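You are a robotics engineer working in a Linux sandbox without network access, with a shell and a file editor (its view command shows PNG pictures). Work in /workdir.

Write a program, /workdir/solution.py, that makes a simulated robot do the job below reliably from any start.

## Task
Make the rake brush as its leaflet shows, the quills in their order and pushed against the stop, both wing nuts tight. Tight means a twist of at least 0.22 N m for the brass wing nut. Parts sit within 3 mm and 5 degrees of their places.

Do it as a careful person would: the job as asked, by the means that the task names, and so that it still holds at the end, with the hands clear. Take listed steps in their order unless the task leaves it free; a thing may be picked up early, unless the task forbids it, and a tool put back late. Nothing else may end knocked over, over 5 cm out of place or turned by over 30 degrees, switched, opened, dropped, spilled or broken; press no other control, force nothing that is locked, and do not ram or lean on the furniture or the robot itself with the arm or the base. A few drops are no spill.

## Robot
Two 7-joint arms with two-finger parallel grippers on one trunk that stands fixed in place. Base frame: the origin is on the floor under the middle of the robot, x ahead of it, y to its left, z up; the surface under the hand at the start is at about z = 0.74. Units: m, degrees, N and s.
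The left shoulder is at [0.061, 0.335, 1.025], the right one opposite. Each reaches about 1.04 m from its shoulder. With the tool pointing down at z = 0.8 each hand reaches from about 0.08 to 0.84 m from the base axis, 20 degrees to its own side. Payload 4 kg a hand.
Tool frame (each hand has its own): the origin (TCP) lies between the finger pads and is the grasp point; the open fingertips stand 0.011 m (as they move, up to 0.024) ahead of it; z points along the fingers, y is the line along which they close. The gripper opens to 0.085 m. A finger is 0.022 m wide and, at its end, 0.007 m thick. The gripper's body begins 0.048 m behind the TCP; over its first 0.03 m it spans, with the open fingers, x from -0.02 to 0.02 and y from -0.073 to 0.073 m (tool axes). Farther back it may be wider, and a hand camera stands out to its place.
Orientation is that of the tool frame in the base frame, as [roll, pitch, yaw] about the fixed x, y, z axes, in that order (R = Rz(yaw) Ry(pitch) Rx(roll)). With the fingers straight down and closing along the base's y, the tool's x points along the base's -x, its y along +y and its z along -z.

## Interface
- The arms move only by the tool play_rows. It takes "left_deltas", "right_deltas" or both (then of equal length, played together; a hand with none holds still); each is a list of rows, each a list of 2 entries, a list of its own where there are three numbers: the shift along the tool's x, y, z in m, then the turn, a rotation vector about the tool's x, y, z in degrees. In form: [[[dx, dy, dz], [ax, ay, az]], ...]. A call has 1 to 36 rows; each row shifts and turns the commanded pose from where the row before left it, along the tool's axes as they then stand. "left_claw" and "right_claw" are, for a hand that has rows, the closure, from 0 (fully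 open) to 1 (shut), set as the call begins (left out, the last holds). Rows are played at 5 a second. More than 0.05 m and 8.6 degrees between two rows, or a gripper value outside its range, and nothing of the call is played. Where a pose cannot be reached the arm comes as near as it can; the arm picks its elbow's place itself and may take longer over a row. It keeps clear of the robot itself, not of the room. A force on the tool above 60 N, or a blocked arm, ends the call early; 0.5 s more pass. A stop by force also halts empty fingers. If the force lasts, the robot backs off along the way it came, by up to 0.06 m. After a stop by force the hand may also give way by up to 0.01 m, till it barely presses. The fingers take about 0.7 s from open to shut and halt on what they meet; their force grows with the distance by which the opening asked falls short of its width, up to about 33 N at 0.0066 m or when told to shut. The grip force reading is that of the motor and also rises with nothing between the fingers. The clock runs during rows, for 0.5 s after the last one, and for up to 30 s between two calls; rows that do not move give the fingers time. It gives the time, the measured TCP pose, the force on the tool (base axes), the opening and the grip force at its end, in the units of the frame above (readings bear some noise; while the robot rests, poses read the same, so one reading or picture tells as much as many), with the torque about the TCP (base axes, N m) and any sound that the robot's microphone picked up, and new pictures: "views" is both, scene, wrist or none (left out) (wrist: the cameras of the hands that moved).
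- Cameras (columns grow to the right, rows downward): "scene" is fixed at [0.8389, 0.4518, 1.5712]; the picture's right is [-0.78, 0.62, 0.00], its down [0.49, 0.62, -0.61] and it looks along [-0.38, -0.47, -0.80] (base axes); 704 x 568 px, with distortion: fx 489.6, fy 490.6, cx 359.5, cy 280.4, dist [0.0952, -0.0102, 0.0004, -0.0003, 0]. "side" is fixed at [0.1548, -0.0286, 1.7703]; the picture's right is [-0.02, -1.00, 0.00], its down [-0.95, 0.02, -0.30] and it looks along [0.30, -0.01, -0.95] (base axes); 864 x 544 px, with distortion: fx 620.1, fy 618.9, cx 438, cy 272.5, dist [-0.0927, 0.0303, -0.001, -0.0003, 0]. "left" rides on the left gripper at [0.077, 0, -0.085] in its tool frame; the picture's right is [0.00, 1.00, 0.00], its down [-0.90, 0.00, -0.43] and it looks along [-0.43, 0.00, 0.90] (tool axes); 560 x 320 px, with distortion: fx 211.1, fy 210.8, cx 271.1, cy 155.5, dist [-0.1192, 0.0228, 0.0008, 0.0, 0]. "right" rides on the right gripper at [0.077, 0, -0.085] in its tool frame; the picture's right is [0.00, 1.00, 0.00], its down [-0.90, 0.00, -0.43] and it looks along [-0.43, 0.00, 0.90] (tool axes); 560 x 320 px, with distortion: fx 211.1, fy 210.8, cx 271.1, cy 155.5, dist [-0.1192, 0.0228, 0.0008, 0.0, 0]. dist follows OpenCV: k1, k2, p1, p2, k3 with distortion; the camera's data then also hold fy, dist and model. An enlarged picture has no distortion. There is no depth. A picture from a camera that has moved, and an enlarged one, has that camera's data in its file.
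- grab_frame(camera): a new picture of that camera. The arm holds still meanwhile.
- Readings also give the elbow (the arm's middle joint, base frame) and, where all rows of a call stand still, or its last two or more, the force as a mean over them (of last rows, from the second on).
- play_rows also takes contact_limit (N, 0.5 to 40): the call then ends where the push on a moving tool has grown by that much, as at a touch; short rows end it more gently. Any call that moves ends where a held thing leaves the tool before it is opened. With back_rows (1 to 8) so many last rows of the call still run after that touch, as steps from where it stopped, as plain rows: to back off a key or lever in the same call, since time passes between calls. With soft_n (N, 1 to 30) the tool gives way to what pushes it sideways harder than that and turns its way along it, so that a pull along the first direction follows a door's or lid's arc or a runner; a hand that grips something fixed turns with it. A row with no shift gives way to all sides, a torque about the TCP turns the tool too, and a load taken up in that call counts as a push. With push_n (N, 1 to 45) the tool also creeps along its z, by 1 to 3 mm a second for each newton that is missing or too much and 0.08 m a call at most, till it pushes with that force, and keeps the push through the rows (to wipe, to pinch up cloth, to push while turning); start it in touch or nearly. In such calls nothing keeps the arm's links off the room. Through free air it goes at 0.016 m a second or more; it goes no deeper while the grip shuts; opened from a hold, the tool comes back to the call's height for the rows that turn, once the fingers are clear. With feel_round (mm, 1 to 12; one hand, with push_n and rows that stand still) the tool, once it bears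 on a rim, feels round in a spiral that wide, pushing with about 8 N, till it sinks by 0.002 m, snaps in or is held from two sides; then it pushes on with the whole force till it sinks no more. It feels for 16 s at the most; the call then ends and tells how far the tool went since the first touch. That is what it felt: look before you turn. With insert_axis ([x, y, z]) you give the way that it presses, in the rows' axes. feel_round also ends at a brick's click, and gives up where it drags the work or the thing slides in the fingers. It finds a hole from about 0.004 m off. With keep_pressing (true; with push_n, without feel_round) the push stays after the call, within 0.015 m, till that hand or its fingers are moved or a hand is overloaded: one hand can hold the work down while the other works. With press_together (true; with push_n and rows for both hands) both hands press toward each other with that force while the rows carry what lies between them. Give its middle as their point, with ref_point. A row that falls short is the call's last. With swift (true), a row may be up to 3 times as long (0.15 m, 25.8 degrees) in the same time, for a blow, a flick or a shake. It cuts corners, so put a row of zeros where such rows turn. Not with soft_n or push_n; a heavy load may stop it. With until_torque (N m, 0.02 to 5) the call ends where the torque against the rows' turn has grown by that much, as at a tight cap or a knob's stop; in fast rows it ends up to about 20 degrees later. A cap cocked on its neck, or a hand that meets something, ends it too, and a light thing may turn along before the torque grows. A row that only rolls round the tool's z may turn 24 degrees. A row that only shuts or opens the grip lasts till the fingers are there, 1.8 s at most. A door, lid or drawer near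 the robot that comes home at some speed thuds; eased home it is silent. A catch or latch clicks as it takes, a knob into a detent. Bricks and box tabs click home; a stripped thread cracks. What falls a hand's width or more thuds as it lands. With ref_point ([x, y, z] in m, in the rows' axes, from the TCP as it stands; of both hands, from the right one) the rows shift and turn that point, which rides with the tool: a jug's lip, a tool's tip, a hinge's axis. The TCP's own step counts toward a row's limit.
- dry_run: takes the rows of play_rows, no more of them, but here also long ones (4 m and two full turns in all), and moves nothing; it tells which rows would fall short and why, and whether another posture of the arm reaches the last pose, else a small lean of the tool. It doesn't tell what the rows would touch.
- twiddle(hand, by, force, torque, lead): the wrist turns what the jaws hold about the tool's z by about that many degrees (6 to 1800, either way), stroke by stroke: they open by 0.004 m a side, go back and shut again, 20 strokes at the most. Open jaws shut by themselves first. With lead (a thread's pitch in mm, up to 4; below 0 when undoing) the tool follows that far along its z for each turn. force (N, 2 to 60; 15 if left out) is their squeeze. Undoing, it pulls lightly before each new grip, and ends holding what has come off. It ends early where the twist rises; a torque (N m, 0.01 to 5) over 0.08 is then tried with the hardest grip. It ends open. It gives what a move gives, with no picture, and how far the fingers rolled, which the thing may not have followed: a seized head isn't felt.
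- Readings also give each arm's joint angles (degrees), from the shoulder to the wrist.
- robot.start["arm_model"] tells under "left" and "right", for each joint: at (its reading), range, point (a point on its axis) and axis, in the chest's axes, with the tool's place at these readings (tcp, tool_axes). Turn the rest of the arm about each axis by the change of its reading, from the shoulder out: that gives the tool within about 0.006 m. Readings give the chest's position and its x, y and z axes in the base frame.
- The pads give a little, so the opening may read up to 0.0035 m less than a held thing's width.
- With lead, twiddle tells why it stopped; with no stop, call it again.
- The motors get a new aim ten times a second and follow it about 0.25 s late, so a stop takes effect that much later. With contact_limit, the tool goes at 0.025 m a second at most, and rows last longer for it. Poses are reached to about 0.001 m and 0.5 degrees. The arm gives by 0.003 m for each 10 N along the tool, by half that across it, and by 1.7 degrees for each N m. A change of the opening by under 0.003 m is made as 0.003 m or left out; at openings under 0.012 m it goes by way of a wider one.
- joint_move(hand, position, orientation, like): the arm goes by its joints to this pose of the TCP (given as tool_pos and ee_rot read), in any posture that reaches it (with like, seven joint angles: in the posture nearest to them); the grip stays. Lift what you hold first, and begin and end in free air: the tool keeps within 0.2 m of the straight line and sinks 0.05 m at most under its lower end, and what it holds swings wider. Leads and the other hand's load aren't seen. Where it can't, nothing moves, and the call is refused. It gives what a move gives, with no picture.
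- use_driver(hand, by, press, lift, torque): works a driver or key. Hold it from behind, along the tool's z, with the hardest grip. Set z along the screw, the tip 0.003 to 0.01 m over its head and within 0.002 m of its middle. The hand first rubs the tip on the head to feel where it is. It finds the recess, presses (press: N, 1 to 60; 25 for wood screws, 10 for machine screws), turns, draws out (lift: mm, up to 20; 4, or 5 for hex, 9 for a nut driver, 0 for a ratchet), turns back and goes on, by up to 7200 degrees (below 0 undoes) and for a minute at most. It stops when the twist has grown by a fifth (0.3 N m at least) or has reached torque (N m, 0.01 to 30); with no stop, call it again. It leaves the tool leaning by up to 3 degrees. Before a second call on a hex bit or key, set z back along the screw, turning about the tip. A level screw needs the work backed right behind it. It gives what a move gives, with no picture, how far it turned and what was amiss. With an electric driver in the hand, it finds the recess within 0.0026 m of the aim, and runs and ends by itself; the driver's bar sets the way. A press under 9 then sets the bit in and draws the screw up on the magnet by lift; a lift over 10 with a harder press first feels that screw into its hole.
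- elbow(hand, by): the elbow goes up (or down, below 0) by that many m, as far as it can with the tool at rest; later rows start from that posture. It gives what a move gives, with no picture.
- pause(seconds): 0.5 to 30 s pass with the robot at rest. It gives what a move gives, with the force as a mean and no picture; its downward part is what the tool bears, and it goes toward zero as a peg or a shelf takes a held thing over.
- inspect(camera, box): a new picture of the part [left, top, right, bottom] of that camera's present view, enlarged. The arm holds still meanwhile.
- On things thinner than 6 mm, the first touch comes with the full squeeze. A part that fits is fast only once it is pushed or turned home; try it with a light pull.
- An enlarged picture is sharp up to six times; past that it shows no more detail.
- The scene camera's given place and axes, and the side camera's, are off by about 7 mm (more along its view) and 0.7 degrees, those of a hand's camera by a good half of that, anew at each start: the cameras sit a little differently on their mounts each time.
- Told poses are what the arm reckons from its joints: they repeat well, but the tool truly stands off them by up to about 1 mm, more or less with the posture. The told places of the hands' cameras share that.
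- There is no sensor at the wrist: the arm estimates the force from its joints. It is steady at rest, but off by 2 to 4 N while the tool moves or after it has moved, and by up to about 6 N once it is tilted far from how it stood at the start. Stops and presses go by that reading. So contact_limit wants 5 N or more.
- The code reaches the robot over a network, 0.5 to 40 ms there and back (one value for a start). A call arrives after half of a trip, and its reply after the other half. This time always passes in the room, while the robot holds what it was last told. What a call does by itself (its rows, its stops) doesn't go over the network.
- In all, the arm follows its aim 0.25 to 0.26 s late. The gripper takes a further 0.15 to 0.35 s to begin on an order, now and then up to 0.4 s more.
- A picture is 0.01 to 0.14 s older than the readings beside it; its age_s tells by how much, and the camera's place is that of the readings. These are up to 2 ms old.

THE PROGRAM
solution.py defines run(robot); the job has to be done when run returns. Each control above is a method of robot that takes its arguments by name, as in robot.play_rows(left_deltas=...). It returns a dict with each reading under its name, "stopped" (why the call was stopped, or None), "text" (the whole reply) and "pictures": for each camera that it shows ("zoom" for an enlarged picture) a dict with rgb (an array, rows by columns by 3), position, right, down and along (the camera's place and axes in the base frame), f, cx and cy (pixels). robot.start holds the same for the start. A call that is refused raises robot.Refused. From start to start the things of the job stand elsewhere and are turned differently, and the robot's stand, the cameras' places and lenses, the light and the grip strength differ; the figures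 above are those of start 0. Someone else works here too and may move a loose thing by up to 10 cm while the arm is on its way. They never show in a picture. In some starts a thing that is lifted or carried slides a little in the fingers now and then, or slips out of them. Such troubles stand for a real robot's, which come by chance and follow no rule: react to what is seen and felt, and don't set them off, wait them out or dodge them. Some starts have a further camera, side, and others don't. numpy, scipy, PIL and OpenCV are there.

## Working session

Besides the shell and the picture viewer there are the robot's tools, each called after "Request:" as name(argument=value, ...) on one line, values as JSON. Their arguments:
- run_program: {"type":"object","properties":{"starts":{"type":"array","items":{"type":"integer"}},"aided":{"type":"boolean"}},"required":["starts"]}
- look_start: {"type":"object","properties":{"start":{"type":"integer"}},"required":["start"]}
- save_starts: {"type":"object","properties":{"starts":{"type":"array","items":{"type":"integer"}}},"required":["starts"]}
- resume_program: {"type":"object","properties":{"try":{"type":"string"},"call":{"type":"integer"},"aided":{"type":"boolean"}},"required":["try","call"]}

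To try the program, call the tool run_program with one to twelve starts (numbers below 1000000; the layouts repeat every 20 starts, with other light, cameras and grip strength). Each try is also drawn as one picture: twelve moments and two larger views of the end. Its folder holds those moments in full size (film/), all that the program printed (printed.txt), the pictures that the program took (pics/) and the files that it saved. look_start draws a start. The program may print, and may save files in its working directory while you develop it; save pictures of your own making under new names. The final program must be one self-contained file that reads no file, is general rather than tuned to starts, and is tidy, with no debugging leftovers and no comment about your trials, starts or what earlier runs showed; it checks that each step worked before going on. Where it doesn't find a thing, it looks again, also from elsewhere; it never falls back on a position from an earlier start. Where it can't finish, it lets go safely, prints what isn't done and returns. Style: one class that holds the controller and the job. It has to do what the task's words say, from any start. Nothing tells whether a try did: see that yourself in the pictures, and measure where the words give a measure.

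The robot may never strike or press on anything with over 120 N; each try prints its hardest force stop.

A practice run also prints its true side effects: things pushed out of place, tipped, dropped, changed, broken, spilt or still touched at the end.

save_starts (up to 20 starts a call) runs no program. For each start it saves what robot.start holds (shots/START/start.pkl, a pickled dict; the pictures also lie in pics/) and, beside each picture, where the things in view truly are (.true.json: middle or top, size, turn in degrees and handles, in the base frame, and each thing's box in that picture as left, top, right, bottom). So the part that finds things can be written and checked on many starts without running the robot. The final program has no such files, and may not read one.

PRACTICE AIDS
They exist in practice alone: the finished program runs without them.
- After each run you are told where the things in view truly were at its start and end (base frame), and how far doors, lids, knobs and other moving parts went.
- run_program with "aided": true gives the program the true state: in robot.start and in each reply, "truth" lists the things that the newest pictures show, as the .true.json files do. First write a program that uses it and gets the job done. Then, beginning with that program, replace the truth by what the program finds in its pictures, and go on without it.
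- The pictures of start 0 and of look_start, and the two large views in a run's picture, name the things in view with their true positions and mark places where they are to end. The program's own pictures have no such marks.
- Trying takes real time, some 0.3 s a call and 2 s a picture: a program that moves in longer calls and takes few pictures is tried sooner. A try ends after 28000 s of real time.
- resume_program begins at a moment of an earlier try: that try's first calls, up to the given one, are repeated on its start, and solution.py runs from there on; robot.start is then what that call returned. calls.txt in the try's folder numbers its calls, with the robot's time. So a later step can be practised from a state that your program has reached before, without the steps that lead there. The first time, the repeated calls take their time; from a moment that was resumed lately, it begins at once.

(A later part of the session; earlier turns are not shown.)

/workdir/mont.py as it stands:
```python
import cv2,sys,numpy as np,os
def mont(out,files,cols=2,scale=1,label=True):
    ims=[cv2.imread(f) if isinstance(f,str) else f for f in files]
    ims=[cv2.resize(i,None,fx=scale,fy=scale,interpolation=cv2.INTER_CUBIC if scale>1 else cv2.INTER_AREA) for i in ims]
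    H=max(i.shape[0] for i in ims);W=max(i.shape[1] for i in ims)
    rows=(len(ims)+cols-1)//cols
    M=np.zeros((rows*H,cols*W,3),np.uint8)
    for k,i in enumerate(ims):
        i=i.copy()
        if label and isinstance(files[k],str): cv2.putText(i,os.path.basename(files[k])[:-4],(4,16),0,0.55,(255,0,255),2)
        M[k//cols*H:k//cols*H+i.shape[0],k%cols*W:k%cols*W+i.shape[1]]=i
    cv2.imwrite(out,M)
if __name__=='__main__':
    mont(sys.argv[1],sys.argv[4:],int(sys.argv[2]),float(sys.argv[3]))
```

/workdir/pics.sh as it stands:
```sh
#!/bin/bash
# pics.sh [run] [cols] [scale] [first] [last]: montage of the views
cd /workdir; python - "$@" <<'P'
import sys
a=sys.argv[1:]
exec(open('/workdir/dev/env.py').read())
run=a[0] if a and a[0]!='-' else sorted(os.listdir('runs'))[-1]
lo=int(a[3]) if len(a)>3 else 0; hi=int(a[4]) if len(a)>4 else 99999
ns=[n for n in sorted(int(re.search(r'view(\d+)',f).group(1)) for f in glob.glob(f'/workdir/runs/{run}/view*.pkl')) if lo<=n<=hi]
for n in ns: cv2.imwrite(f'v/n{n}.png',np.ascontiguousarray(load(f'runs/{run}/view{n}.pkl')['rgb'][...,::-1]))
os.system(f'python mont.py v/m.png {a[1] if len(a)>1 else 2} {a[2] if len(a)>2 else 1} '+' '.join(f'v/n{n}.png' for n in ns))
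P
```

View /workdir/runs/023_start0/film.png

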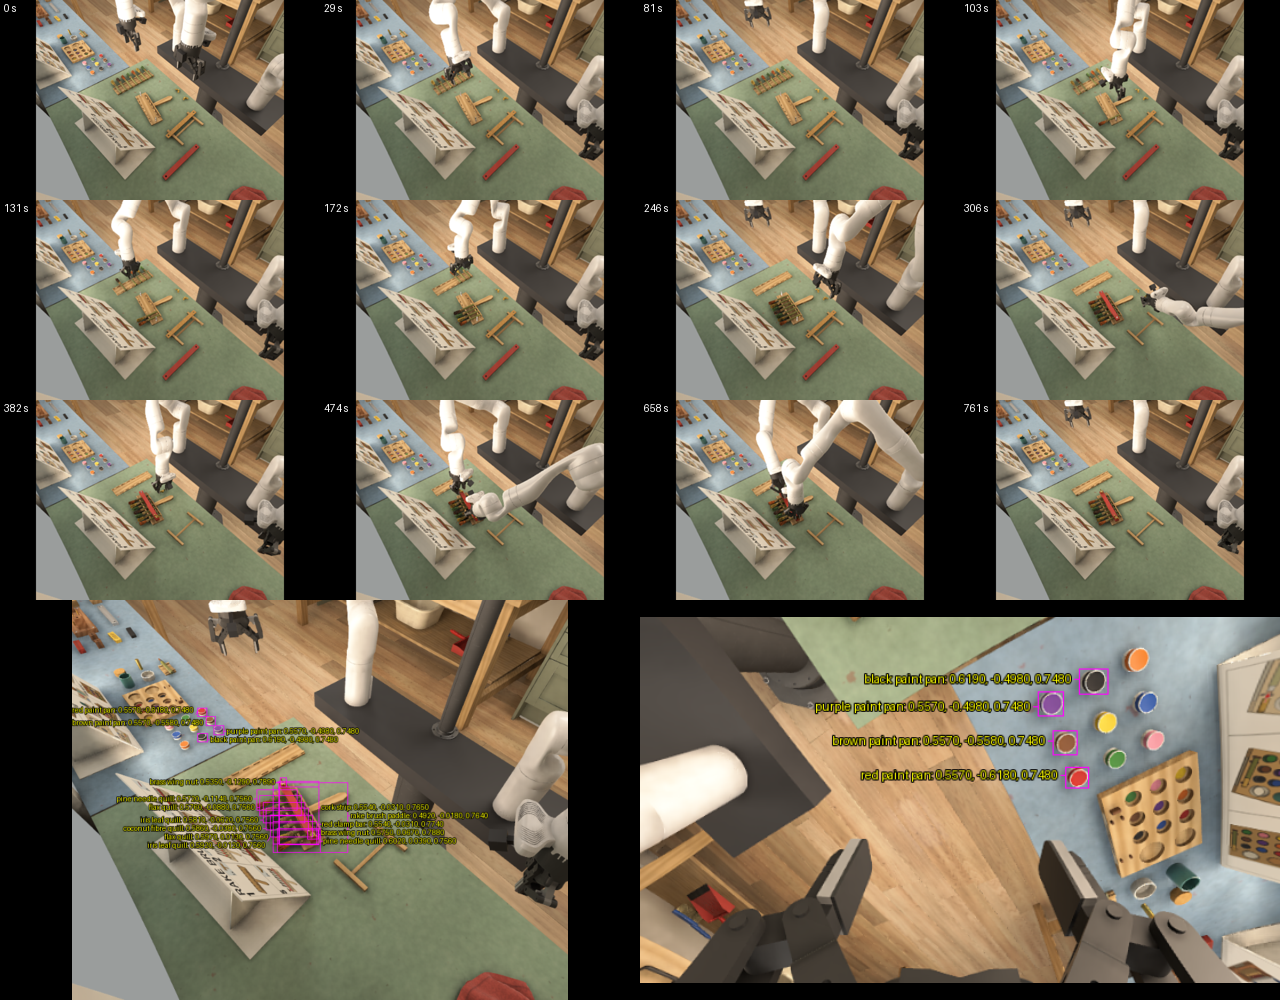

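```bash
cd /workdir && for s in 0 2 3 11; do ls -l --time-style=full-iso runs/023_start$s/state0.pkl runs/023_start$s/fits.pkl runs/023_start$s/film.png | awk '{print $7,$9}'; done; grep -v "fit[0-9]" runs/023_start0/log.txt | sed -n '/start_nut left/,$p' | cut -c1-170
```

```text
00:00:00.000000000 runs/023_start0/film.png
08:18:08.698452285 runs/023_start0/fits.pkl
07:40:13.606343522 runs/023_start0/state0.pkl
00:00:00.000000000 runs/023_start2/film.png
08:19:45.026456890 runs/023_start2/fits.pkl
07:40:12.415865314 runs/023_start2/state0.pkl
00:00:00.000000000 runs/023_start3/film.png
08:03:55.394411492 runs/023_start3/fits.pkl
07:40:12.761232269 runs/023_start3/state0.pkl
00:00:00.000000000 runs/023_start11/film.png
08:28:05.562480819 runs/023_start11/fits.pkl
07:40:13.998343540 runs/023_start11/state0.pkl
[160] == start_nut left
[162] == stand_nut left
[165] move left miss 0.2 -0.4 -0.2 0.1 -0.0 -0.2 F -0.3 1.5 1.1 j 50 39 27 122 -62 36 -44
[166] opening left 0.0 -> 34.0
[169] move left miss 0.4 -0.3 0.8 -0.1 0.0 -0.1 F 0.7 1.9 -1.6 j -35 75 -52 123 -10 12 116
[170] opening left 46.0 -> 46.4
[178] move left miss -0.5 0.2 0.2 0.0 -0.1 0.1 F -0.3 0.3 1.0 j 37 38 -6 114 8 28 51
[179] opening left 0.0 -> 34.0
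[181] STOP play_rows stopped in row 9 (left hand): the force on the tool changed by as much as was asked; the commanded pose now lies on the row's line, as far along as t
[181] touch left miss 0.2 0.7 -5.7 0.0 -0.1 0.1 F -0.1 1.8 2.6
[184] move left miss 0.8 0.1 0.3 0.0 0.0 0.2 F -2.1 2.1 0.4 j 35 48 15 76 -14 57 -6
[186] move left miss 0.3 0.1 -0.3 0.0 0.0 0.4 F -0.8 2.8 0.9 j 35 48 15 76 -14 57 -6
[187] STOP play_rows stopped in row 5 (left hand): the force on the tool changed by as much as was asked; the commanded pose now lies on the row's line, as far along as t
[187] touch left miss 0.6 0.3 -4.4 -0.2 -0.0 0.0 F 0.4 2.5 1.6
[188] roll 140 t 336.9 z 75.7 yaw 29.6 F 0.0 0.5 6.5 Tz -0.04 open 34.0 j7 108.8 oF -1.1 -0.4 0.7
[189] opening left 46.0 -> 46.4
[190] move left miss 1.4 0.6 4.1 -0.6 0.3 0.0 F -0.1 4.2 -1.9 j 16 49 -22 74 20 61 109
[192] levels {'left': np.float64(45.497952026973266)}
[192] == start_nut right
[196] == stand_nut right
[199] move right miss 0.3 -0.3 0.3 0.1 0.1 -0.2 F -0.8 0.8 -0.2 j 26 46 -20 101 4 44 -53
[200] opening right 0.0 -> 34.0
[203] move right miss 0.2 -0.3 -0.0 0.0 -0.2 0.1 F -0.9 1.0 2.3 j -36 72 -47 130 54 -12 42
[204] opening right 46.0 -> 46.4
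[212] move right miss 0.2 -0.1 -0.3 0.0 -0.0 -0.2 F -0.4 -0.3 0.9 j 9 48 -40 107 46 42 5
[213] opening right 0.0 -> 34.0
[215] STOP play_rows stopped in row 8 (right hand): the force on the tool changed by as much as was asked; the commanded pose now lies on the row's line, as far along as 
[215] touch right miss 0.6 -0.4 -5.7 -0.1 0.1 0.2 F -0.8 0.1 1.0
[218] move right miss 0.4 0.3 0.2 0.0 0.0 0.0 F -1.6 0.3 -1.6 j 10 44 -22 89 20 51 -46
[220] move right miss -0.1 0.6 -0.1 0.0 0.0 -0.2 F -1.1 0.1 -0.7 j 10 44 -22 89 20 51 -47
[221] STOP play_rows stopped in row 5 (right hand): the force on the tool changed by as much as was asked; the commanded pose now lies on the row's line, as far along as 
[221] touch right miss 0.0 0.4 -4.0 0.1 -0.0 -0.2 F -0.9 -0.4 1.2
[222] roll 140 t 399.6 z 75.8 yaw 31.5 F -2.3 -1.6 7.7 Tz 0.05 open 34.0 j7 -157.4 oF -0.5 0.6 0.2
[223] opening right 46.0 -> 46.4
[224] move right miss -0.2 0.2 3.5 0.1 -0.1 0.1 F 0.3 -0.3 -1.2 j 35 41 20 89 -16 53 -158
[226] levels {'left': np.float64(45.497952026973266), 'right': np.float64(44.49007410060069)}
[226] == screw_down right 41
[230] move left miss 0.3 0.2 0.3 0.1 -0.1 -0.2 F -1.9 2.3 0.1 j -5 57 -34 83 -10 42 93
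[231] hold t 423.0 z 65.2 yaw 80.1 F -4.3 3.6 14.0 Tz 0.03 open 0.0 j7 93.6 oF -0.3 -0.6 -0.4
[233] levels {'left': np.float64(45.497952026973266), 'right': np.float64(44.77048927765159)}
[235] move right miss -0.1 0.4 0.3 0.0 0.1 -0.1 F -0.4 0.0 0.3 j 37 44 24 90 -22 50 -64
[236] opening right 0.0 -> 14.1
[237] roll 16 t 434.1 z 74.0 yaw 105.0 F -2.5 -2.5 1.4 Tz 0.19 open 14.1 j7 -70.7 oF -2.9 3.3 13.9
[240] opening right 0.0 -> 14.1
[241] roll 180 t 443.5 z 73.7 yaw 104.7 F -2.2 -5.1 -0.1 Tz -0.08 open 14.1 j7 -54.2 oF -2.6 3.3 13.6
[244] opening right 0.0 -> 14.1
[245] roll 180 t 452.4 z 73.4 yaw 104.9 F -2.4 -4.5 -0.3 Tz 0.01 open 14.1 j7 -53.9 oF -2.3 3.4 13.8
[248] opening right 0.0 -> 14.1
[249] roll 180 t 461.1 z 73.2 yaw 104.4 F -3.5 -3.0 0.0 Tz 0.15 open 14.1 j7 -54.2 oF -2.4 3.2 14.3
[252] opening right 0.0 -> 14.1
[253] roll 180 t 469.6 z 72.4 yaw 104.7 F -2.5 -3.6 -0.3 Tz 0.05 open 14.1 j7 -54.0 oF -2.4 3.7 14.7
[256] opening right 0.0 -> 14.1
[257] roll 180 t 479.0 z 71.5 yaw 104.8 F -3.0 -3.8 0.7 Tz -0.14 open 14.1 j7 -53.7 oF -2.3 3.5 14.9
[260] opening right 0.0 -> 14.1
[261] roll 180 t 488.8 z 71.9 yaw 105.1 F -1.7 -1.1 1.7 Tz 0.00 open 14.1 j7 -53.7 oF -1.4 3.3 14.5
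[264] opening right 0.0 -> 14.1
[265] roll 180 t 496.7 z 70.8 yaw 104.8 F -2.5 -1.3 0.3 Tz 0.11 open 14.1 j7 -53.6 oF -1.1 3.0 14.1
[268] opening right 0.0 -> 14.1
[269] roll 180 t 504.9 z 70.1 yaw 104.7 F -3.6 -4.4 0.2 Tz 0.07 open 14.1 j7 -53.9 oF -1.1 3.6 13.5
[270] opening right 46.0 -> 45.6
[272] opening left 0.0 -> 0.0
[273] move left miss -5.2 2.6 7.3 -1.2 0.1 -0.2 F 0.6 0.5 -1.5 j -5 56 -34 82 -10 45 92
[277] levels {'left': np.float64(45.497952026973266), 'right': np.float64(40.991420838360604)}
[277] == screw_down left
[279] move right miss 0.1 0.5 0.5 0.3 -0.0 -0.2 F -0.1 -0.9 0.8 j -4 46 -19 104 -47 28 113
[280] hold t 523.2 z 65.2 yaw -100.6 F -2.0 -0.8 13.5 Tz 0.22 open 0.0 j7 113.6 oF 0.8 0.3 0.9
[282] levels {'left': np.float64(45.185054986977775), 'right': np.float64(40.991420838360604)}
[284] move left miss -0.4 -0.3 0.6 -0.0 0.1 0.1 F 0.1 -0.3 0.6 j 16 51 -22 76 20 57 19
[285] opening left 0.0 -> 14.1
[286] roll 45 t 534.5 z 73.8 yaw 75.3 F 0.6 4.7 -0.6 Tz 0.03 open 14.1 j7 45.1 oF -3.1 -1.3 14.4
[289] opening left 0.0 -> 14.1
[290] roll 180 t 543.1 z 73.6 yaw 74.8 F -1.0 -0.7 -0.2 Tz -0.09 open 14.1 j7 45.2 oF -3.3 -0.3 13.7
[293] opening left 0.0 -> 14.1
[294] roll 180 t 551.4 z 73.2 yaw 75.0 F -2.1 0.8 1.0 Tz 0.02 open 14.1 j7 45.2 oF -3.1 0.0 13.8
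[297] opening left 0.0 -> 14.1
[298] roll 180 t 561.0 z 73.0 yaw 75.1 F 0.7 2.6 1.3 Tz 0.07 open 14.1 j7 45.1 oF -2.5 0.2 13.0
[301] opening left 0.0 -> 14.1
[302] roll 180 t 570.0 z 71.9 yaw 74.8 F -2.4 1.0 -0.5 Tz 0.07 open 14.1 j7 45.3 oF -1.7 0.4 13.7
[305] opening left 0.0 -> 14.1
[306] roll 180 t 578.0 z 72.0 yaw 75.2 F 0.1 3.0 0.3 Tz -0.04 open 14.1 j7 44.6 oF -2.0 -0.1 13.9
[309] opening left 0.0 -> 14.1
[310] roll 180 t 586.4 z 71.2 yaw 74.5 F -1.1 2.0 -0.3 Tz -0.02 open 14.1 j7 45.5 oF -1.9 0.0 13.8
[313] opening left 0.0 -> 14.1
[314] roll 180 t 595.0 z 70.5 yaw 74.7 F -1.6 1.1 0.9 Tz -0.01 open 14.1 j7 45.3 oF -1.7 0.2 13.5
[317] opening left 0.0 -> 14.1
[318] roll 180 t 604.3 z 69.8 yaw 75.2 F -1.2 1.1 -0.7 Tz -0.13 open 14.1 j7 44.4 oF -1.7 0.0 13.9
[321] opening left 0.0 -> 14.1
[322] roll 180 t 613.6 z 69.4 yaw 74.7 F -3.2 2.3 1.6 Tz 0.06 open 14.1 j7 45.2 oF -0.9 0.1 13.5
[325] opening left 0.0 -> 14.1
[326] roll 180 t 622.3 z 68.8 yaw 75.0 F -2.1 1.5 -0.5 Tz 0.02 open 14.1 j7 44.7 oF -0.9 -0.4 13.4
[329] opening left 0.0 -> 14.1
[330] roll 180 t 630.4 z 68.6 yaw 74.7 F -2.2 0.8 -0.4 Tz -0.10 open 14.1 j7 44.6 oF -0.7 -0.7 13.3
[333] opening left 0.0 -> 14.1
[334] roll 180 t 643.6 z 67.8 yaw 75.0 F 2.4 3.6 -0.1 Tz 0.09 open 13.7 j7 102.0 oF -1.0 -1.4 13.8
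[337] opening left 0.0 -> 13.7
[338] roll 180 t 657.6 z 67.6 yaw 74.8 F 2.9 1.9 0.4 Tz 0.17 open 13.7 j7 103.2 oF -1.3 -1.5 14.1
[341] opening left 0.0 -> 13.7
[342] STOP play_rows stopped in row 36 (left hand): the torque grew by the amount asked; the commanded pose is now the measured one
[342] roll 180 t 671.7 z 67.1 yaw 78.2 F 0.7 -0.1 0.2 Tz 0.47 open 14.1 j7 101.2 oF -1.4 -1.6 14.4
[343] roll 3 t 672.6 z 67.1 yaw 76.5 F 2.0 -1.1 -0.2 Tz 1.19 open 14.5 j7 102.7 oF -1.3 -1.5 14.7
[344] opening left 46.0 -> 46.4
[346] opening right 0.0 -> 0.0
[347] move right miss -5.2 -0.6 5.2 0.1 -0.2 0.6 F -1.6 0.6 1.3 j -4 43 -18 104 -45 30 110
[351] levels {'left': np.float64(38.46886463594246), 'right': np.float64(40.991420838360604)}
[351] == screw_down right
[353] move left miss 0.4 -0.4 0.1 0.3 -0.1 -0.1 F 1.0 0.7 0.1 j 24 52 19 85 -60 61 126
[354] hold t 691.8 z 64.7 yaw 80.4 F -4.1 2.8 13.8 Tz -0.03 open 0.0 j7 126.9 oF 0.3 0.2 -0.4
[356] levels {'left': np.float64(38.46886463594246), 'right': np.float64(41.04748798077051)}
[358] move right miss -0.5 0.1 0.3 0.0 -0.0 -0.1 F -1.8 -0.7 -0.5 j 39 45 27 90 -25 51 -75
[359] opening right 0.0 -> 14.1
[362] opening right 0.0 -> 14.1
[363] roll 183 t 710.3 z 69.9 yaw 104.5 F -1.5 -6.2 -0.6 Tz 0.16 open 14.1 j7 -54.2 oF -2.3 1.7 13.8
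[366] opening right 0.0 -> 14.1
[367] roll 180 t 718.7 z 69.7 yaw 104.9 F -2.1 -5.0 0.0 Tz 0.02 open 14.1 j7 -53.9 oF -1.7 1.5 13.6
[370] opening right 0.0 -> 14.1
[371] roll 180 t 727.7 z 69.0 yaw 104.7 F -1.9 -4.3 0.6 Tz 0.08 open 13.7 j7 -54.3 oF -0.6 2.1 13.2
[374] opening right 0.0 -> 13.7
[375] STOP play_rows stopped in row 12 (right hand): the torque grew by the amount asked; the commanded pose is now the measured one
[375] roll 180 t 737.2 z 68.5 yaw -125.0 F -3.2 -1.3 1.1 Tz 0.51 open 14.1 j7 -2.7 oF -0.6 1.8 12.8
[376] roll 3 t 738.1 z 68.5 yaw -126.5 F -1.7 -2.9 0.3 Tz 1.19 open 14.5 j7 -3.9 oF -0.5 1.9 12.9
[377] opening right 46.0 -> 46.4
[379] opening left 0.0 -> 0.0
[380] move left miss -4.5 3.3 9.7 -0.8 -0.5 -0.5 F 0.4 -0.1 -2.0 j 24 51 18 84 -58 62 124
[384] levels {'left': np.float64(38.46886463594246), 'right': np.float64(39.639253802554066)}
[386] == finish
[388] PRINT The rake brush is made.
```

```bash
cd /workdir && grep -v "fit[0-9].*\(paddle\|quill\|clamp\)" runs/023_start3/log.txt | sed -n '/start_nut right/,$p' | grep -v "share 0.[0-4]" | head -60 | cut -c1-200; grep -n -A3 "^\[\(19[0-9]\|20[0-9]\|21[0-9]\)\]" runs/023_start3/text.txt | grep -i "short\|reach\|joint_move" | head
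```

```text
[214] == start_nut right
[217] move right miss -3.2 2.1 0.3 0.1 -0.1 -0.3 F 2.0 -0.3 -0.2 j -74 -27 -110 142 -45 28 0
[218] fit125 wing nut views [218] share 1.00 d 1.5 1.2 0.0 -1.4 -0.0 0.1 at 299.9 -195.9 7.0 yaw -129.9 lean -0.0
[218] == stand_nut right
[219] PRINT Setback: the right hand fell short of its aim
[219] == get_bearings
[235] move left miss -2.7 0.7 -0.6 -0.1 -0.3 0.3 F 0.8 -1.4 2.2 j 32 46 -12 78 10 57 -45
[236] fit143 wing nut views [236] share 0.96 d -0.0 0.1 3.0 0.0 0.0 37.5 at 499.1 -20.6 45.5 yaw 36.1 lean 0.0
[236] fit144 wing nut views [236] share 0.98 d 0.0 0.1 3.0 0.0 0.0 7.7 at 499.1 -20.6 45.5 yaw 36.3 lean 0.0
[236] fit145 wing nut views [236] share 0.98 d 0.1 0.1 3.0 0.0 0.0 -22.2 at 499.1 -20.6 45.5 yaw 36.5 lean 0.0
[236] levels {'left': np.float64(45.53959522778239)}
[240] levels {'left': np.float64(45.53959522778239)}
[240] == start_nut right
[241] PRINT Setback: the right hand fell short of its aim
[241] == get_bearings
[257] move left miss -2.0 0.7 -0.4 -0.0 0.2 0.3 F 2.0 -0.1 2.3 j 32 46 -12 78 11 57 -45
[258] fit170 wing nut views [258] share 0.98 d -0.0 0.1 3.0 0.0 0.0 37.4 at 499.2 -20.7 45.5 yaw 36.1 lean 0.0
[258] fit171 wing nut views [258] share 1.00 d 0.0 0.1 3.0 0.0 0.0 7.6 at 499.2 -20.7 45.5 yaw 36.3 lean 0.0
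[258] fit172 wing nut views [258] share 1.00 d 0.1 0.1 3.0 0.0 0.0 -22.2 at 499.2 -20.7 45.5 yaw 36.5 lean 0.0
[258] levels {'left': np.float64(45.53340088476643)}
[262] levels {'left': np.float64(45.53340088476643)}
[262] == start_nut right
[264] fit181 wing nut views [264] share 1.00 d 1.3 0.6 0.0 -1.0 -0.0 0.2 at 299.7 -195.4 7.0 yaw -129.8 lean -0.0
[264] == stand_nut right
[265] PRINT Setback: the right hand fell short of its aim
[265] == get_bearings
[282] fit199 wing nut views [282] share 0.98 d -0.0 0.0 2.6 0.0 0.0 37.2 at 498.8 -20.8 45.1 yaw 35.9 lean 0.0
[282] fit200 wing nut views [282] share 0.98 d 0.0 0.0 2.6 0.0 0.0 7.5 at 498.9 -20.8 45.1 yaw 36.2 lean 0.0
[282] fit201 wing nut views [282] share 0.98 d 0.0 0.0 2.6 0.0 0.0 -22.2 at 498.9 -20.8 45.1 yaw 36.5 lean 0.0
[282] levels {'left': np.float64(45.140831549188576)}
[286] levels {'left': np.float64(45.140831549188576)}
[286] == start_nut right
[287] PRINT Setback: the right hand fell short of its aim
[287] == get_bearings
[304] fit226 wing nut views [304] share 0.98 d -0.0 0.1 2.6 0.0 0.0 37.3 at 498.7 -20.8 45.1 yaw 36.0 lean 0.0
[304] fit227 wing nut views [304] share 0.98 d 0.0 0.1 2.6 0.0 0.0 7.6 at 498.7 -20.7 45.1 yaw 36.3 lean 0.0
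[304] fit228 wing nut views [304] share 0.98 d 0.1 0.1 2.6 0.0 0.0 -22.2 at 498.7 -20.7 45.1 yaw 36.5 lean 0.0
[304] levels {'left': np.float64(45.085584470577864)}
[308] levels {'left': np.float64(45.085584470577864)}
[308] == start_nut right
[310] fit237 wing nut views [310] share 1.00 d 1.1 0.4 0.0 -1.2 0.0 0.1 at 299.6 -195.1 7.0 yaw -129.9 lean -0.0
[310] == stand_nut right
[311] PRINT Setback: the right hand fell short of its aim
[311] == get_bearings
[314] move left miss -2.2 0.3 -0.0 0.1 0.0 0.2 F 0.9 1.5 2.4 j 17 3 -17 117 8 52 -38
[328] fit255 wing nut views [328] share 1.00 d -0.0 0.1 2.6 0.0 0.0 37.4 at 498.8 -20.6 45.1 yaw 36.0 lean 0.0
[328] fit256 wing nut views [328] share 1.00 d 0.0 0.1 2.7 0.0 0.0 7.6 at 498.8 -20.6 45.2 yaw 36.3 lean 0.0
[328] fit257 wing nut views [328] share 1.00 d 0.1 0.1 2.7 0.0 0.0 -22.1 at 498.8 -20.6 45.2 yaw 36.5 lean 0.0
[328] levels {'left': np.float64(45.13770704376785)}
[332] levels {'left': np.float64(45.13770704376785)}
[332] == start_nut right
[333] PRINT Setback: the right hand fell short of its aim
[333] == get_bearings
[349] move left miss -2.3 0.9 -0.8 0.1 -0.2 0.4 F 1.3 0.6 0.0 j 31 46 -14 78 12 57 -46
[350] fit282 wing nut views [350] share 0.98 d -0.0 0.0 2.6 0.0 0.0 37.3 at 498.8 -20.6 45.1 yaw 36.0 lean 0.0
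[350] fit283 wing nut views [350] share 1.00 d 0.0 0.0 2.7 0.0 0.0 7.6 at 498.8 -20.6 45.2 yaw 36.3 lean 0.0
[350] fit284 wing nut views [350] share 1.00 d 0.0 0.0 2.7 0.0 0.0 -22.3 at 498.8 -20.6 45.2 yaw 36.5 lean 0.0
[350] levels {'left': np.float64(45.19020165445331)}
[354] levels {'left': np.float64(45.19020165445331)}
[354] == start_nut right
3240:[216] joint_move {'hand': 'left', 'position': [0.42, 0.48, 1.0], 'orientation': [180, 0, -60], 'like': [-30, 15, -20, 100, 10, 65, 80]} 
```

```bash
cd /workdir && grep -v "fit[0-9].*\(paddle\|quill\|clamp\)" runs/023_start11/log.txt | sed -n '/start_nut left/,/screw_down left/p' | grep -v "share 0.[0-4]" | grep -v "roll 180\|-> 14.1" | head -90 | cut -c1-180
```

```text
[174] == start_nut left
[176] fit099 wing nut views [176] share 0.77 d 0.5 2.9 0.0 0.0 0.0 -0.7 at 347.0 -85.2 0.0 yaw 29.3 lean 0.0
[178] fit101 wing nut views [176, 178] share 0.73 d -0.0 -0.3 0.3 0.0 0.0 0.2 at 347.1 -85.5 0.3 yaw 29.4 lean 0.0
[179] move left miss -0.4 -0.4 -0.2 0.0 -0.0 -0.2 F 0.4 -1.1 3.3 j 68 47 20 94 -22 43 -67
[180] opening left 0.0 -> 34.0
[182] STOP play_rows stopped in row 9 (left hand): the force on the tool changed by as much as was asked; the commanded pose now lies on the row's line, as far along as the tool go
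[182] touch left miss 0.7 0.5 -5.3 -0.1 -0.0 0.0 F 1.1 -0.4 3.2
[184] fit102 wing nut views [184] share 0.87 d -0.3 1.0 0.0 -0.0 -0.0 0.8 at 546.3 0.0 58.4 yaw -16.5 lean 0.1
[185] move left miss -0.3 -0.3 0.5 0.1 -0.4 -0.0 F -0.2 -0.2 1.6 j 39 50 9 72 -8 59 -11
[186] fit104 wing nut views [186] share 0.98 d -0.1 0.0 0.0 0.0 0.0 0.1 at 545.7 -0.9 51.5 yaw -16.9 lean -0.4
[187] move left miss -0.2 -0.0 -0.2 -0.2 0.1 -0.1 F 1.2 1.0 2.1 j 38 50 8 73 -8 58 -11
[188] STOP play_rows stopped in row 5 (left hand): the force on the tool changed by as much as was asked; the commanded pose now lies on the row's line, as far along as the tool go
[188] touch left miss 0.3 -0.1 -4.3 -0.2 0.2 -0.1 F 1.2 1.9 3.1
[189] roll 140 t 349.0 z 75.8 yaw 22.2 F -1.4 -0.1 5.2 Tz 0.05 open 34.0 j7 106.8 oF -1.4 0.5 0.2
[190] opening left 46.0 -> 46.4
[191] move left miss -0.3 0.2 3.6 -0.4 0.0 0.2 F -0.4 -0.7 -1.4 j 21 52 -28 70 24 64 108
[193] fit110 wing nut views [193] share 1.00 d -0.0 -0.0 2.1 0.0 0.0 38.7 at 545.8 -1.2 44.6 yaw 21.8 lean 0.0
[193] fit111 wing nut views [193] share 1.00 d -0.0 0.0 2.1 0.0 0.0 8.9 at 545.8 -1.2 44.6 yaw 22.0 lean 0.0
[193] fit112 wing nut views [193] share 1.00 d 0.0 0.0 2.1 0.0 0.0 -20.9 at 545.8 -1.2 44.6 yaw 22.2 lean 0.0
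[193] levels {'left': np.float64(44.5553022853562)}
[193] == start_nut right
[197] fit114 wing nut views [197] share 1.00 d -0.2 5.5 0.0 -18.7 -0.0 -11.2 at 476.9 -234.7 7.0 yaw -161.6 lean 1.8
[197] == stand_nut right
[199] fit115 wing nut views [197, 199] share 1.00 d 0.0 -0.3 0.2 -0.4 -0.0 0.2 at 476.8 -234.5 7.3 yaw -161.4 lean 1.7
[200] move right miss -0.3 -0.4 -0.4 -0.1 -0.1 0.4 F -0.4 0.5 0.9 j 37 39 36 130 -89 24 -87
[201] opening right 0.0 -> 22.9
[201] PRINT Setback: the wing nut is not well between the fingers
[201] == get_bearings
[202] opening right 46.0 -> 46.4
[219] move left miss -2.5 1.9 0.3 0.1 -0.2 0.5 F -0.5 -0.9 1.2 j 28 50 -13 71 12 61 -25
[220] fit133 wing nut views [220] share 1.00 d -0.0 -0.0 2.0 0.0 0.0 8.8 at 546.0 -0.9 44.5 yaw 21.9 lean 0.0
[220] fit134 wing nut views [220] share 1.00 d -0.0 0.0 2.1 0.0 0.0 -21.1 at 546.0 -0.9 44.6 yaw 22.1 lean 0.0
[220] levels {'left': np.float64(44.54602581151001)}
[224] levels {'left': np.float64(44.54602581151001)}
[224] == start_nut right
[226] fit143 wing nut views [226] share 0.98 d -0.7 -0.7 0.0 -7.0 -0.0 -4.4 at 478.3 -237.1 7.0 yaw -154.5 lean 0.3
[226] == stand_nut right
[228] fit144 wing nut views [226, 228] share 0.96 d 0.1 -0.1 0.3 -8.4 -0.0 1.1 at 478.2 -237.0 7.4 yaw -153.4 lean 0.1
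[229] move right miss 0.7 0.2 -0.5 -0.3 -0.2 0.1 F -0.3 -0.1 0.8 j 27 37 26 129 -86 20 -78
[230] opening right 0.0 -> 22.0
[230] PRINT Setback: the wing nut is not well between the fingers
[230] == get_bearings
[231] opening right 46.0 -> 46.1
[232] move right miss 1.4 -0.4 3.3 -0.7 0.2 0.3 F -0.4 -0.8 0.8 j 31 33 31 128 -71 24 -93
[249] fit163 wing nut views [249] share 1.00 d -0.0 -0.0 1.9 0.0 0.0 8.8 at 545.7 -1.1 44.4 yaw 22.0 lean 0.0
[249] fit164 wing nut views [249] share 1.00 d -0.0 0.0 1.9 0.0 0.0 -21.0 at 545.7 -1.1 44.4 yaw 22.2 lean 0.0
[249] levels {'left': np.float64(44.367461003147476)}
[253] levels {'left': np.float64(44.367461003147476)}
[253] == start_nut right
[255] fit173 wing nut views [255] share 0.94 d 0.6 0.6 0.0 -18.7 -0.0 -0.2 at 479.8 -240.8 7.0 yaw -150.2 lean 0.0
[255] == stand_nut right
[257] fit174 wing nut views [255, 257] share 0.92 d -0.1 -0.9 0.6 -0.9 -0.0 0.5 at 479.5 -240.2 7.9 yaw -149.7 lean -0.1
[258] move right miss -0.0 -0.2 -0.1 -0.0 0.1 -0.0 F -1.1 -0.8 -0.7 j 26 38 26 128 -83 22 -76
[259] opening right 0.0 -> 22.9
[259] PRINT Setback: the wing nut is not well between the fingers
[259] == get_bearings
[260] opening right 46.0 -> 46.4
[278] fit192 wing nut views [278] share 1.00 d -0.0 -0.0 1.9 0.0 0.0 8.7 at 545.7 -1.0 44.4 yaw 22.0 lean 0.0
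[278] fit193 wing nut views [278] share 1.00 d -0.0 -0.0 1.9 0.0 0.0 -21.1 at 545.7 -1.0 44.4 yaw 22.2 lean 0.0
[278] levels {'left': np.float64(44.419614906759385)}
[282] levels {'left': np.float64(44.419614906759385)}
[282] == start_nut right
[284] fit202 wing nut views [284] share 0.98 d -0.7 -3.6 0.0 -5.4 -0.0 4.2 at 482.8 -242.5 7.0 yaw -145.8 lean -0.2
[284] == stand_nut right
[286] fit203 wing nut views [284, 286] share 0.97 d 0.0 -0.0 -0.5 -12.6 -0.0 0.9 at 482.7 -242.5 6.5 yaw -144.8 lean -0.4
[287] move right miss 0.7 0.2 0.3 0.1 0.1 0.1 F -0.6 0.6 1.2 j 23 38 24 127 -80 22 -74
[288] opening right 0.0 -> 13.7
[288] PRINT Setback: the wing nut is not well between the fingers
[288] == get_bearings
[289] opening right 46.0 -> 46.8
[290] move right miss 1.1 2.0 2.6 -0.4 0.0 0.2 F -0.8 -0.4 1.3 j 26 33 30 126 -68 26 -85
[307] fit221 wing nut views [307] share 1.00 d -0.0 -0.0 1.9 0.0 0.0 8.8 at 545.4 -0.7 44.4 yaw 22.0 lean 0.0
[307] fit222 wing nut views [307] share 1.00 d -0.0 -0.0 1.9 0.0 0.0 -20.9 at 545.4 -0.7 44.4 yaw 22.3 lean 0.0
[307] levels {'left': np.float64(44.35599188695471)}
[311] levels {'left': np.float64(44.35599188695471)}
[311] == start_nut right
[313] fit230 wing nut views [313] share 0.84 d -0.1 -2.3 0.0 0.0 0.0 -0.2 at 495.5 -235.8 0.0 yaw 39.8 lean 0.0
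[315] fit232 wing nut views [313, 315] share 0.71 d 0.1 0.4 -0.8 0.0 0.0 0.0 at 495.2 -235.5 -0.8 yaw 39.8 lean 0.0
[316] move right miss -0.8 0.3 -0.2 0.1 0.1 0.2 F -1.3 0.2 1.8 j 11 41 -2 106 2 33 26
[317] opening right 0.0 -> 34.0
[319] STOP play_rows stopped in row 7 (right hand): the force on the tool changed by as much as was asked; the commanded pose now lies on the row's line, as far along as the tool g
[319] touch right miss 0.1 0.4 -5.5 0.1 -0.1 -0.0 F 0.3 -0.4 2.3
[321] fit233 wing nut views [321] share 0.98 d 0.8 -1.4 0.0 0.0 -0.0 -1.8 at 486.5 -194.2 57.9 yaw -19.0 lean 0.1
[322] move right miss 0.2 0.0 0.3 -0.3 0.1 -0.0 F -0.6 1.2 1.9 j 26 35 13 104 -11 41 -24
[323] fit235 wing nut views [323] share 1.00 d 0.2 -0.1 0.0 0.0 0.0 0.6 at 486.5 -193.8 51.7 yaw -16.6 lean 0.1
[324] move right miss -0.1 0.3 -0.5 -0.3 0.0 -0.1 F -0.5 0.4 1.9 j 27 35 13 105 -11 41 -24
[325] STOP play_rows stopped in row 5 (right hand): the force on the tool changed by as much as was asked; the commanded pose now lies on the row's line, as far along as the tool g
[325] touch right miss -0.5 0.3 -3.8 -0.2 0.1 -0.1 F -0.9 0.3 1.1
[326] roll 140 t 680.8 z 75.3 yaw 23.6 F -0.1 0.0 5.5 Tz 0.05 open 34.0 j7 -135.9 oF 1.9 -0.4 0.2
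[327] opening right 46.0 -> 46.4
```

```bash
cd /workdir && ./pics.sh 023_start11 2 1 195 228 && python - <<'P'
import cv2
P
ls runs/023_start11/view{195,197,199,226,228}.pkl; python mont.py v/m.png 2 1 v/n197.png v/n199.png v/n226.png v/n228.png; sed -n '/^\[216\]/,/^\[220\]/p' runs/023_start3/text.txt | grep -v "^left\|chest" | cut -c1-250
```

```text
runs/023_start11/view197.pkl
runs/023_start11/view199.pkl
runs/023_start11/view226.pkl
runs/023_start11/view228.pkl
[216] joint_move {'hand': 'left', 'position': [0.42, 0.48, 1.0], 'orientation': [180, 0, -60], 'like': [-30, 15, -20, 100, 10, 65, 80]} 
 clock: 405.7
right_tool_pos: [0.42, -0.4799, 1.0]
right_ee_rot: [179.8, -0.1, 60.2]
right_force: [0.6, 0.6, -1.5]
right_ft_torque: [0.07, 0.14, 0.04]
right_opening: 0.0853
right_grasp_force: 0.0
right_joint angles: [-35.5, 14.7, -16.0, 99.0, 4.3, 66.7, 78.5]
right_elbow: [0.1419, -0.3949, 1.432]
[217] play_rows {'right_deltas': 17, 'right_claw': 0.0} 
 clock: 409.6
right_tool_pos: [0.2334, -0.1396, 0.8391]
right_ee_rot: [-180.0, -9.9, 0.3]
right_force: [2.0, -0.3, -0.2]
right_ft_torque: [0.23, 0.36, 0.19]
right_opening: 0.0853
right_grasp_force: 0.2
right_joint angles: [-74.3, -27.1, -110.2, 141.6, -44.9, 27.5, 0.5]
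right_elbow: [-0.0071, -0.1442, 1.3969]
right joints allow a turn about the tool's z of: [50.0, -240.0]
[219] play_rows {'right_deltas': 20, 'right_claw': 0.45882352941176474} 
 clock: 414.3
right_tool_pos: [0.2846, -0.2042, 0.8399]
right_ee_rot: [-180.0, 12.6, -118.2]
right_force: [-0.4, -0.9, -3.3]
right_ft_torque: [0.3, -0.07, 0.12]
right_opening: 0.0464
right_grasp_force: 0.0
right_joint angles: [-104.8, -43.8, -86.2, 145.0, -68.6, 63.0, -51.2]
right_elbow: [0.125, -0.041, 1.3241]
right hand out of reach, approached as far as the arm can: row 17 (row 17: joint 4 at its end (1 is at the shoulder); short by 0.003 m and 4.0 degrees)
right joints allow a turn about the tool's z of: [130.0, -240.0]
[220] play_rows {'right_deltas': 3} ls: cannot access 'runs/023_start11/view195.pkl': No such file or directory
```

View /workdir/v/m.png

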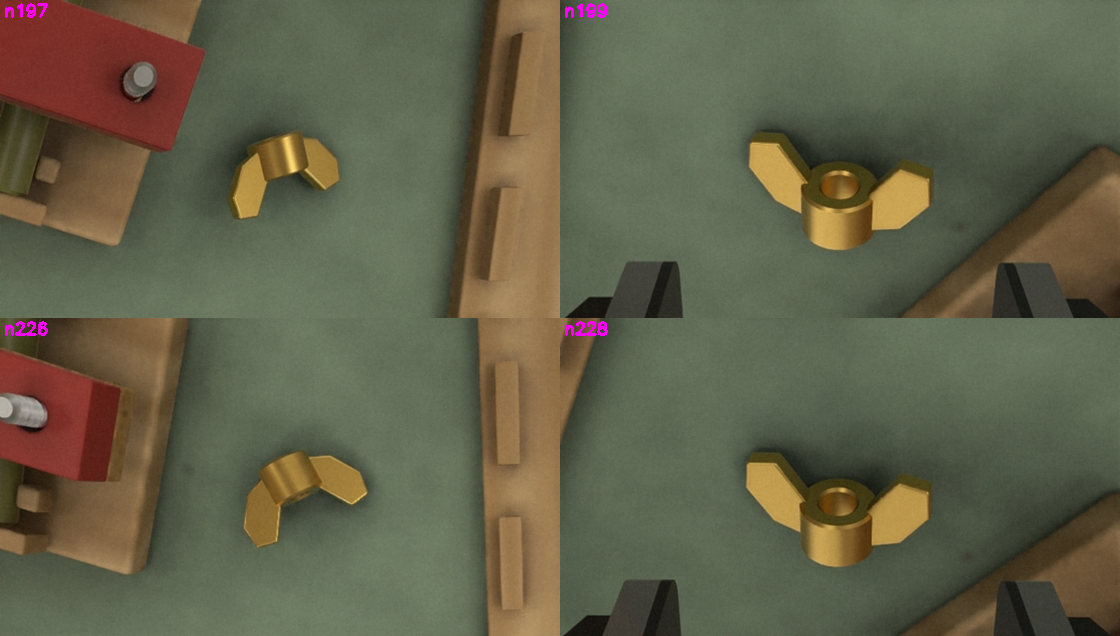

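```bash
cd /workdir && grep "==\|PRINT\|STOP" runs/023_start11/log.txt | head -24 | cut -c1-160; sed -n '/== make_room/,/== lay_quill/p' runs/023_start11/log.txt | cut -c1-170; ./pics.sh 023_start11 3 0.8 1 45
```

```text
[0] == get_bearings
[28] == make_room
[44] == lay_quill 0
[58] == lay_quill 1
[72] == lay_quill 2
[86] == lay_quill 3
[96] STOP play_rows stopped in row 3 (right hand): the force on the tool changed by as much as was asked; the commanded pose now lies on the row's line, as far 
[100] == lay_quill 4
[114] == lay_quill 5
[128] == lay_quill 6
[142] == lay_strip 7
[159] == lay_strip 8
[174] == start_nut left
[182] STOP play_rows stopped in row 9 (left hand): the force on the tool changed by as much as was asked; the commanded pose now lies on the row's line, as far 
[188] STOP play_rows stopped in row 5 (left hand): the force on the tool changed by as much as was asked; the commanded pose now lies on the row's line, as far 
[193] == start_nut right
[197] == stand_nut right
[201] PRINT Setback: the wing nut is not well between the fingers
[201] == get_bearings
[224] == start_nut right
[226] == stand_nut right
[230] PRINT Setback: the wing nut is not well between the fingers
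[230] == get_bearings
[253] == start_nut right
[28] == make_room
[32] fit004 paddle views [32] share 1.00 d -0.8 1.9 0.0 0.0 0.0 0.0 at 514.4 -102.3 0.0 yaw 93.0 lean 0.0
[34] move right miss -0.5 0.2 0.3 -0.2 0.0 -0.1 F 1.1 1.1 1.4 j 28 51 6 82 -6 47 -17
[35] opening right 0.0 -> 23.9
[39] opening right 42.0 -> 42.5
[42] fit005 paddle views [42] share 1.00 d 0.3 -0.0 0.0 0.0 0.0 -0.2 at 526.0 -101.7 0.0 yaw -107.1 lean 0.0
[44] == lay_quill 0
```

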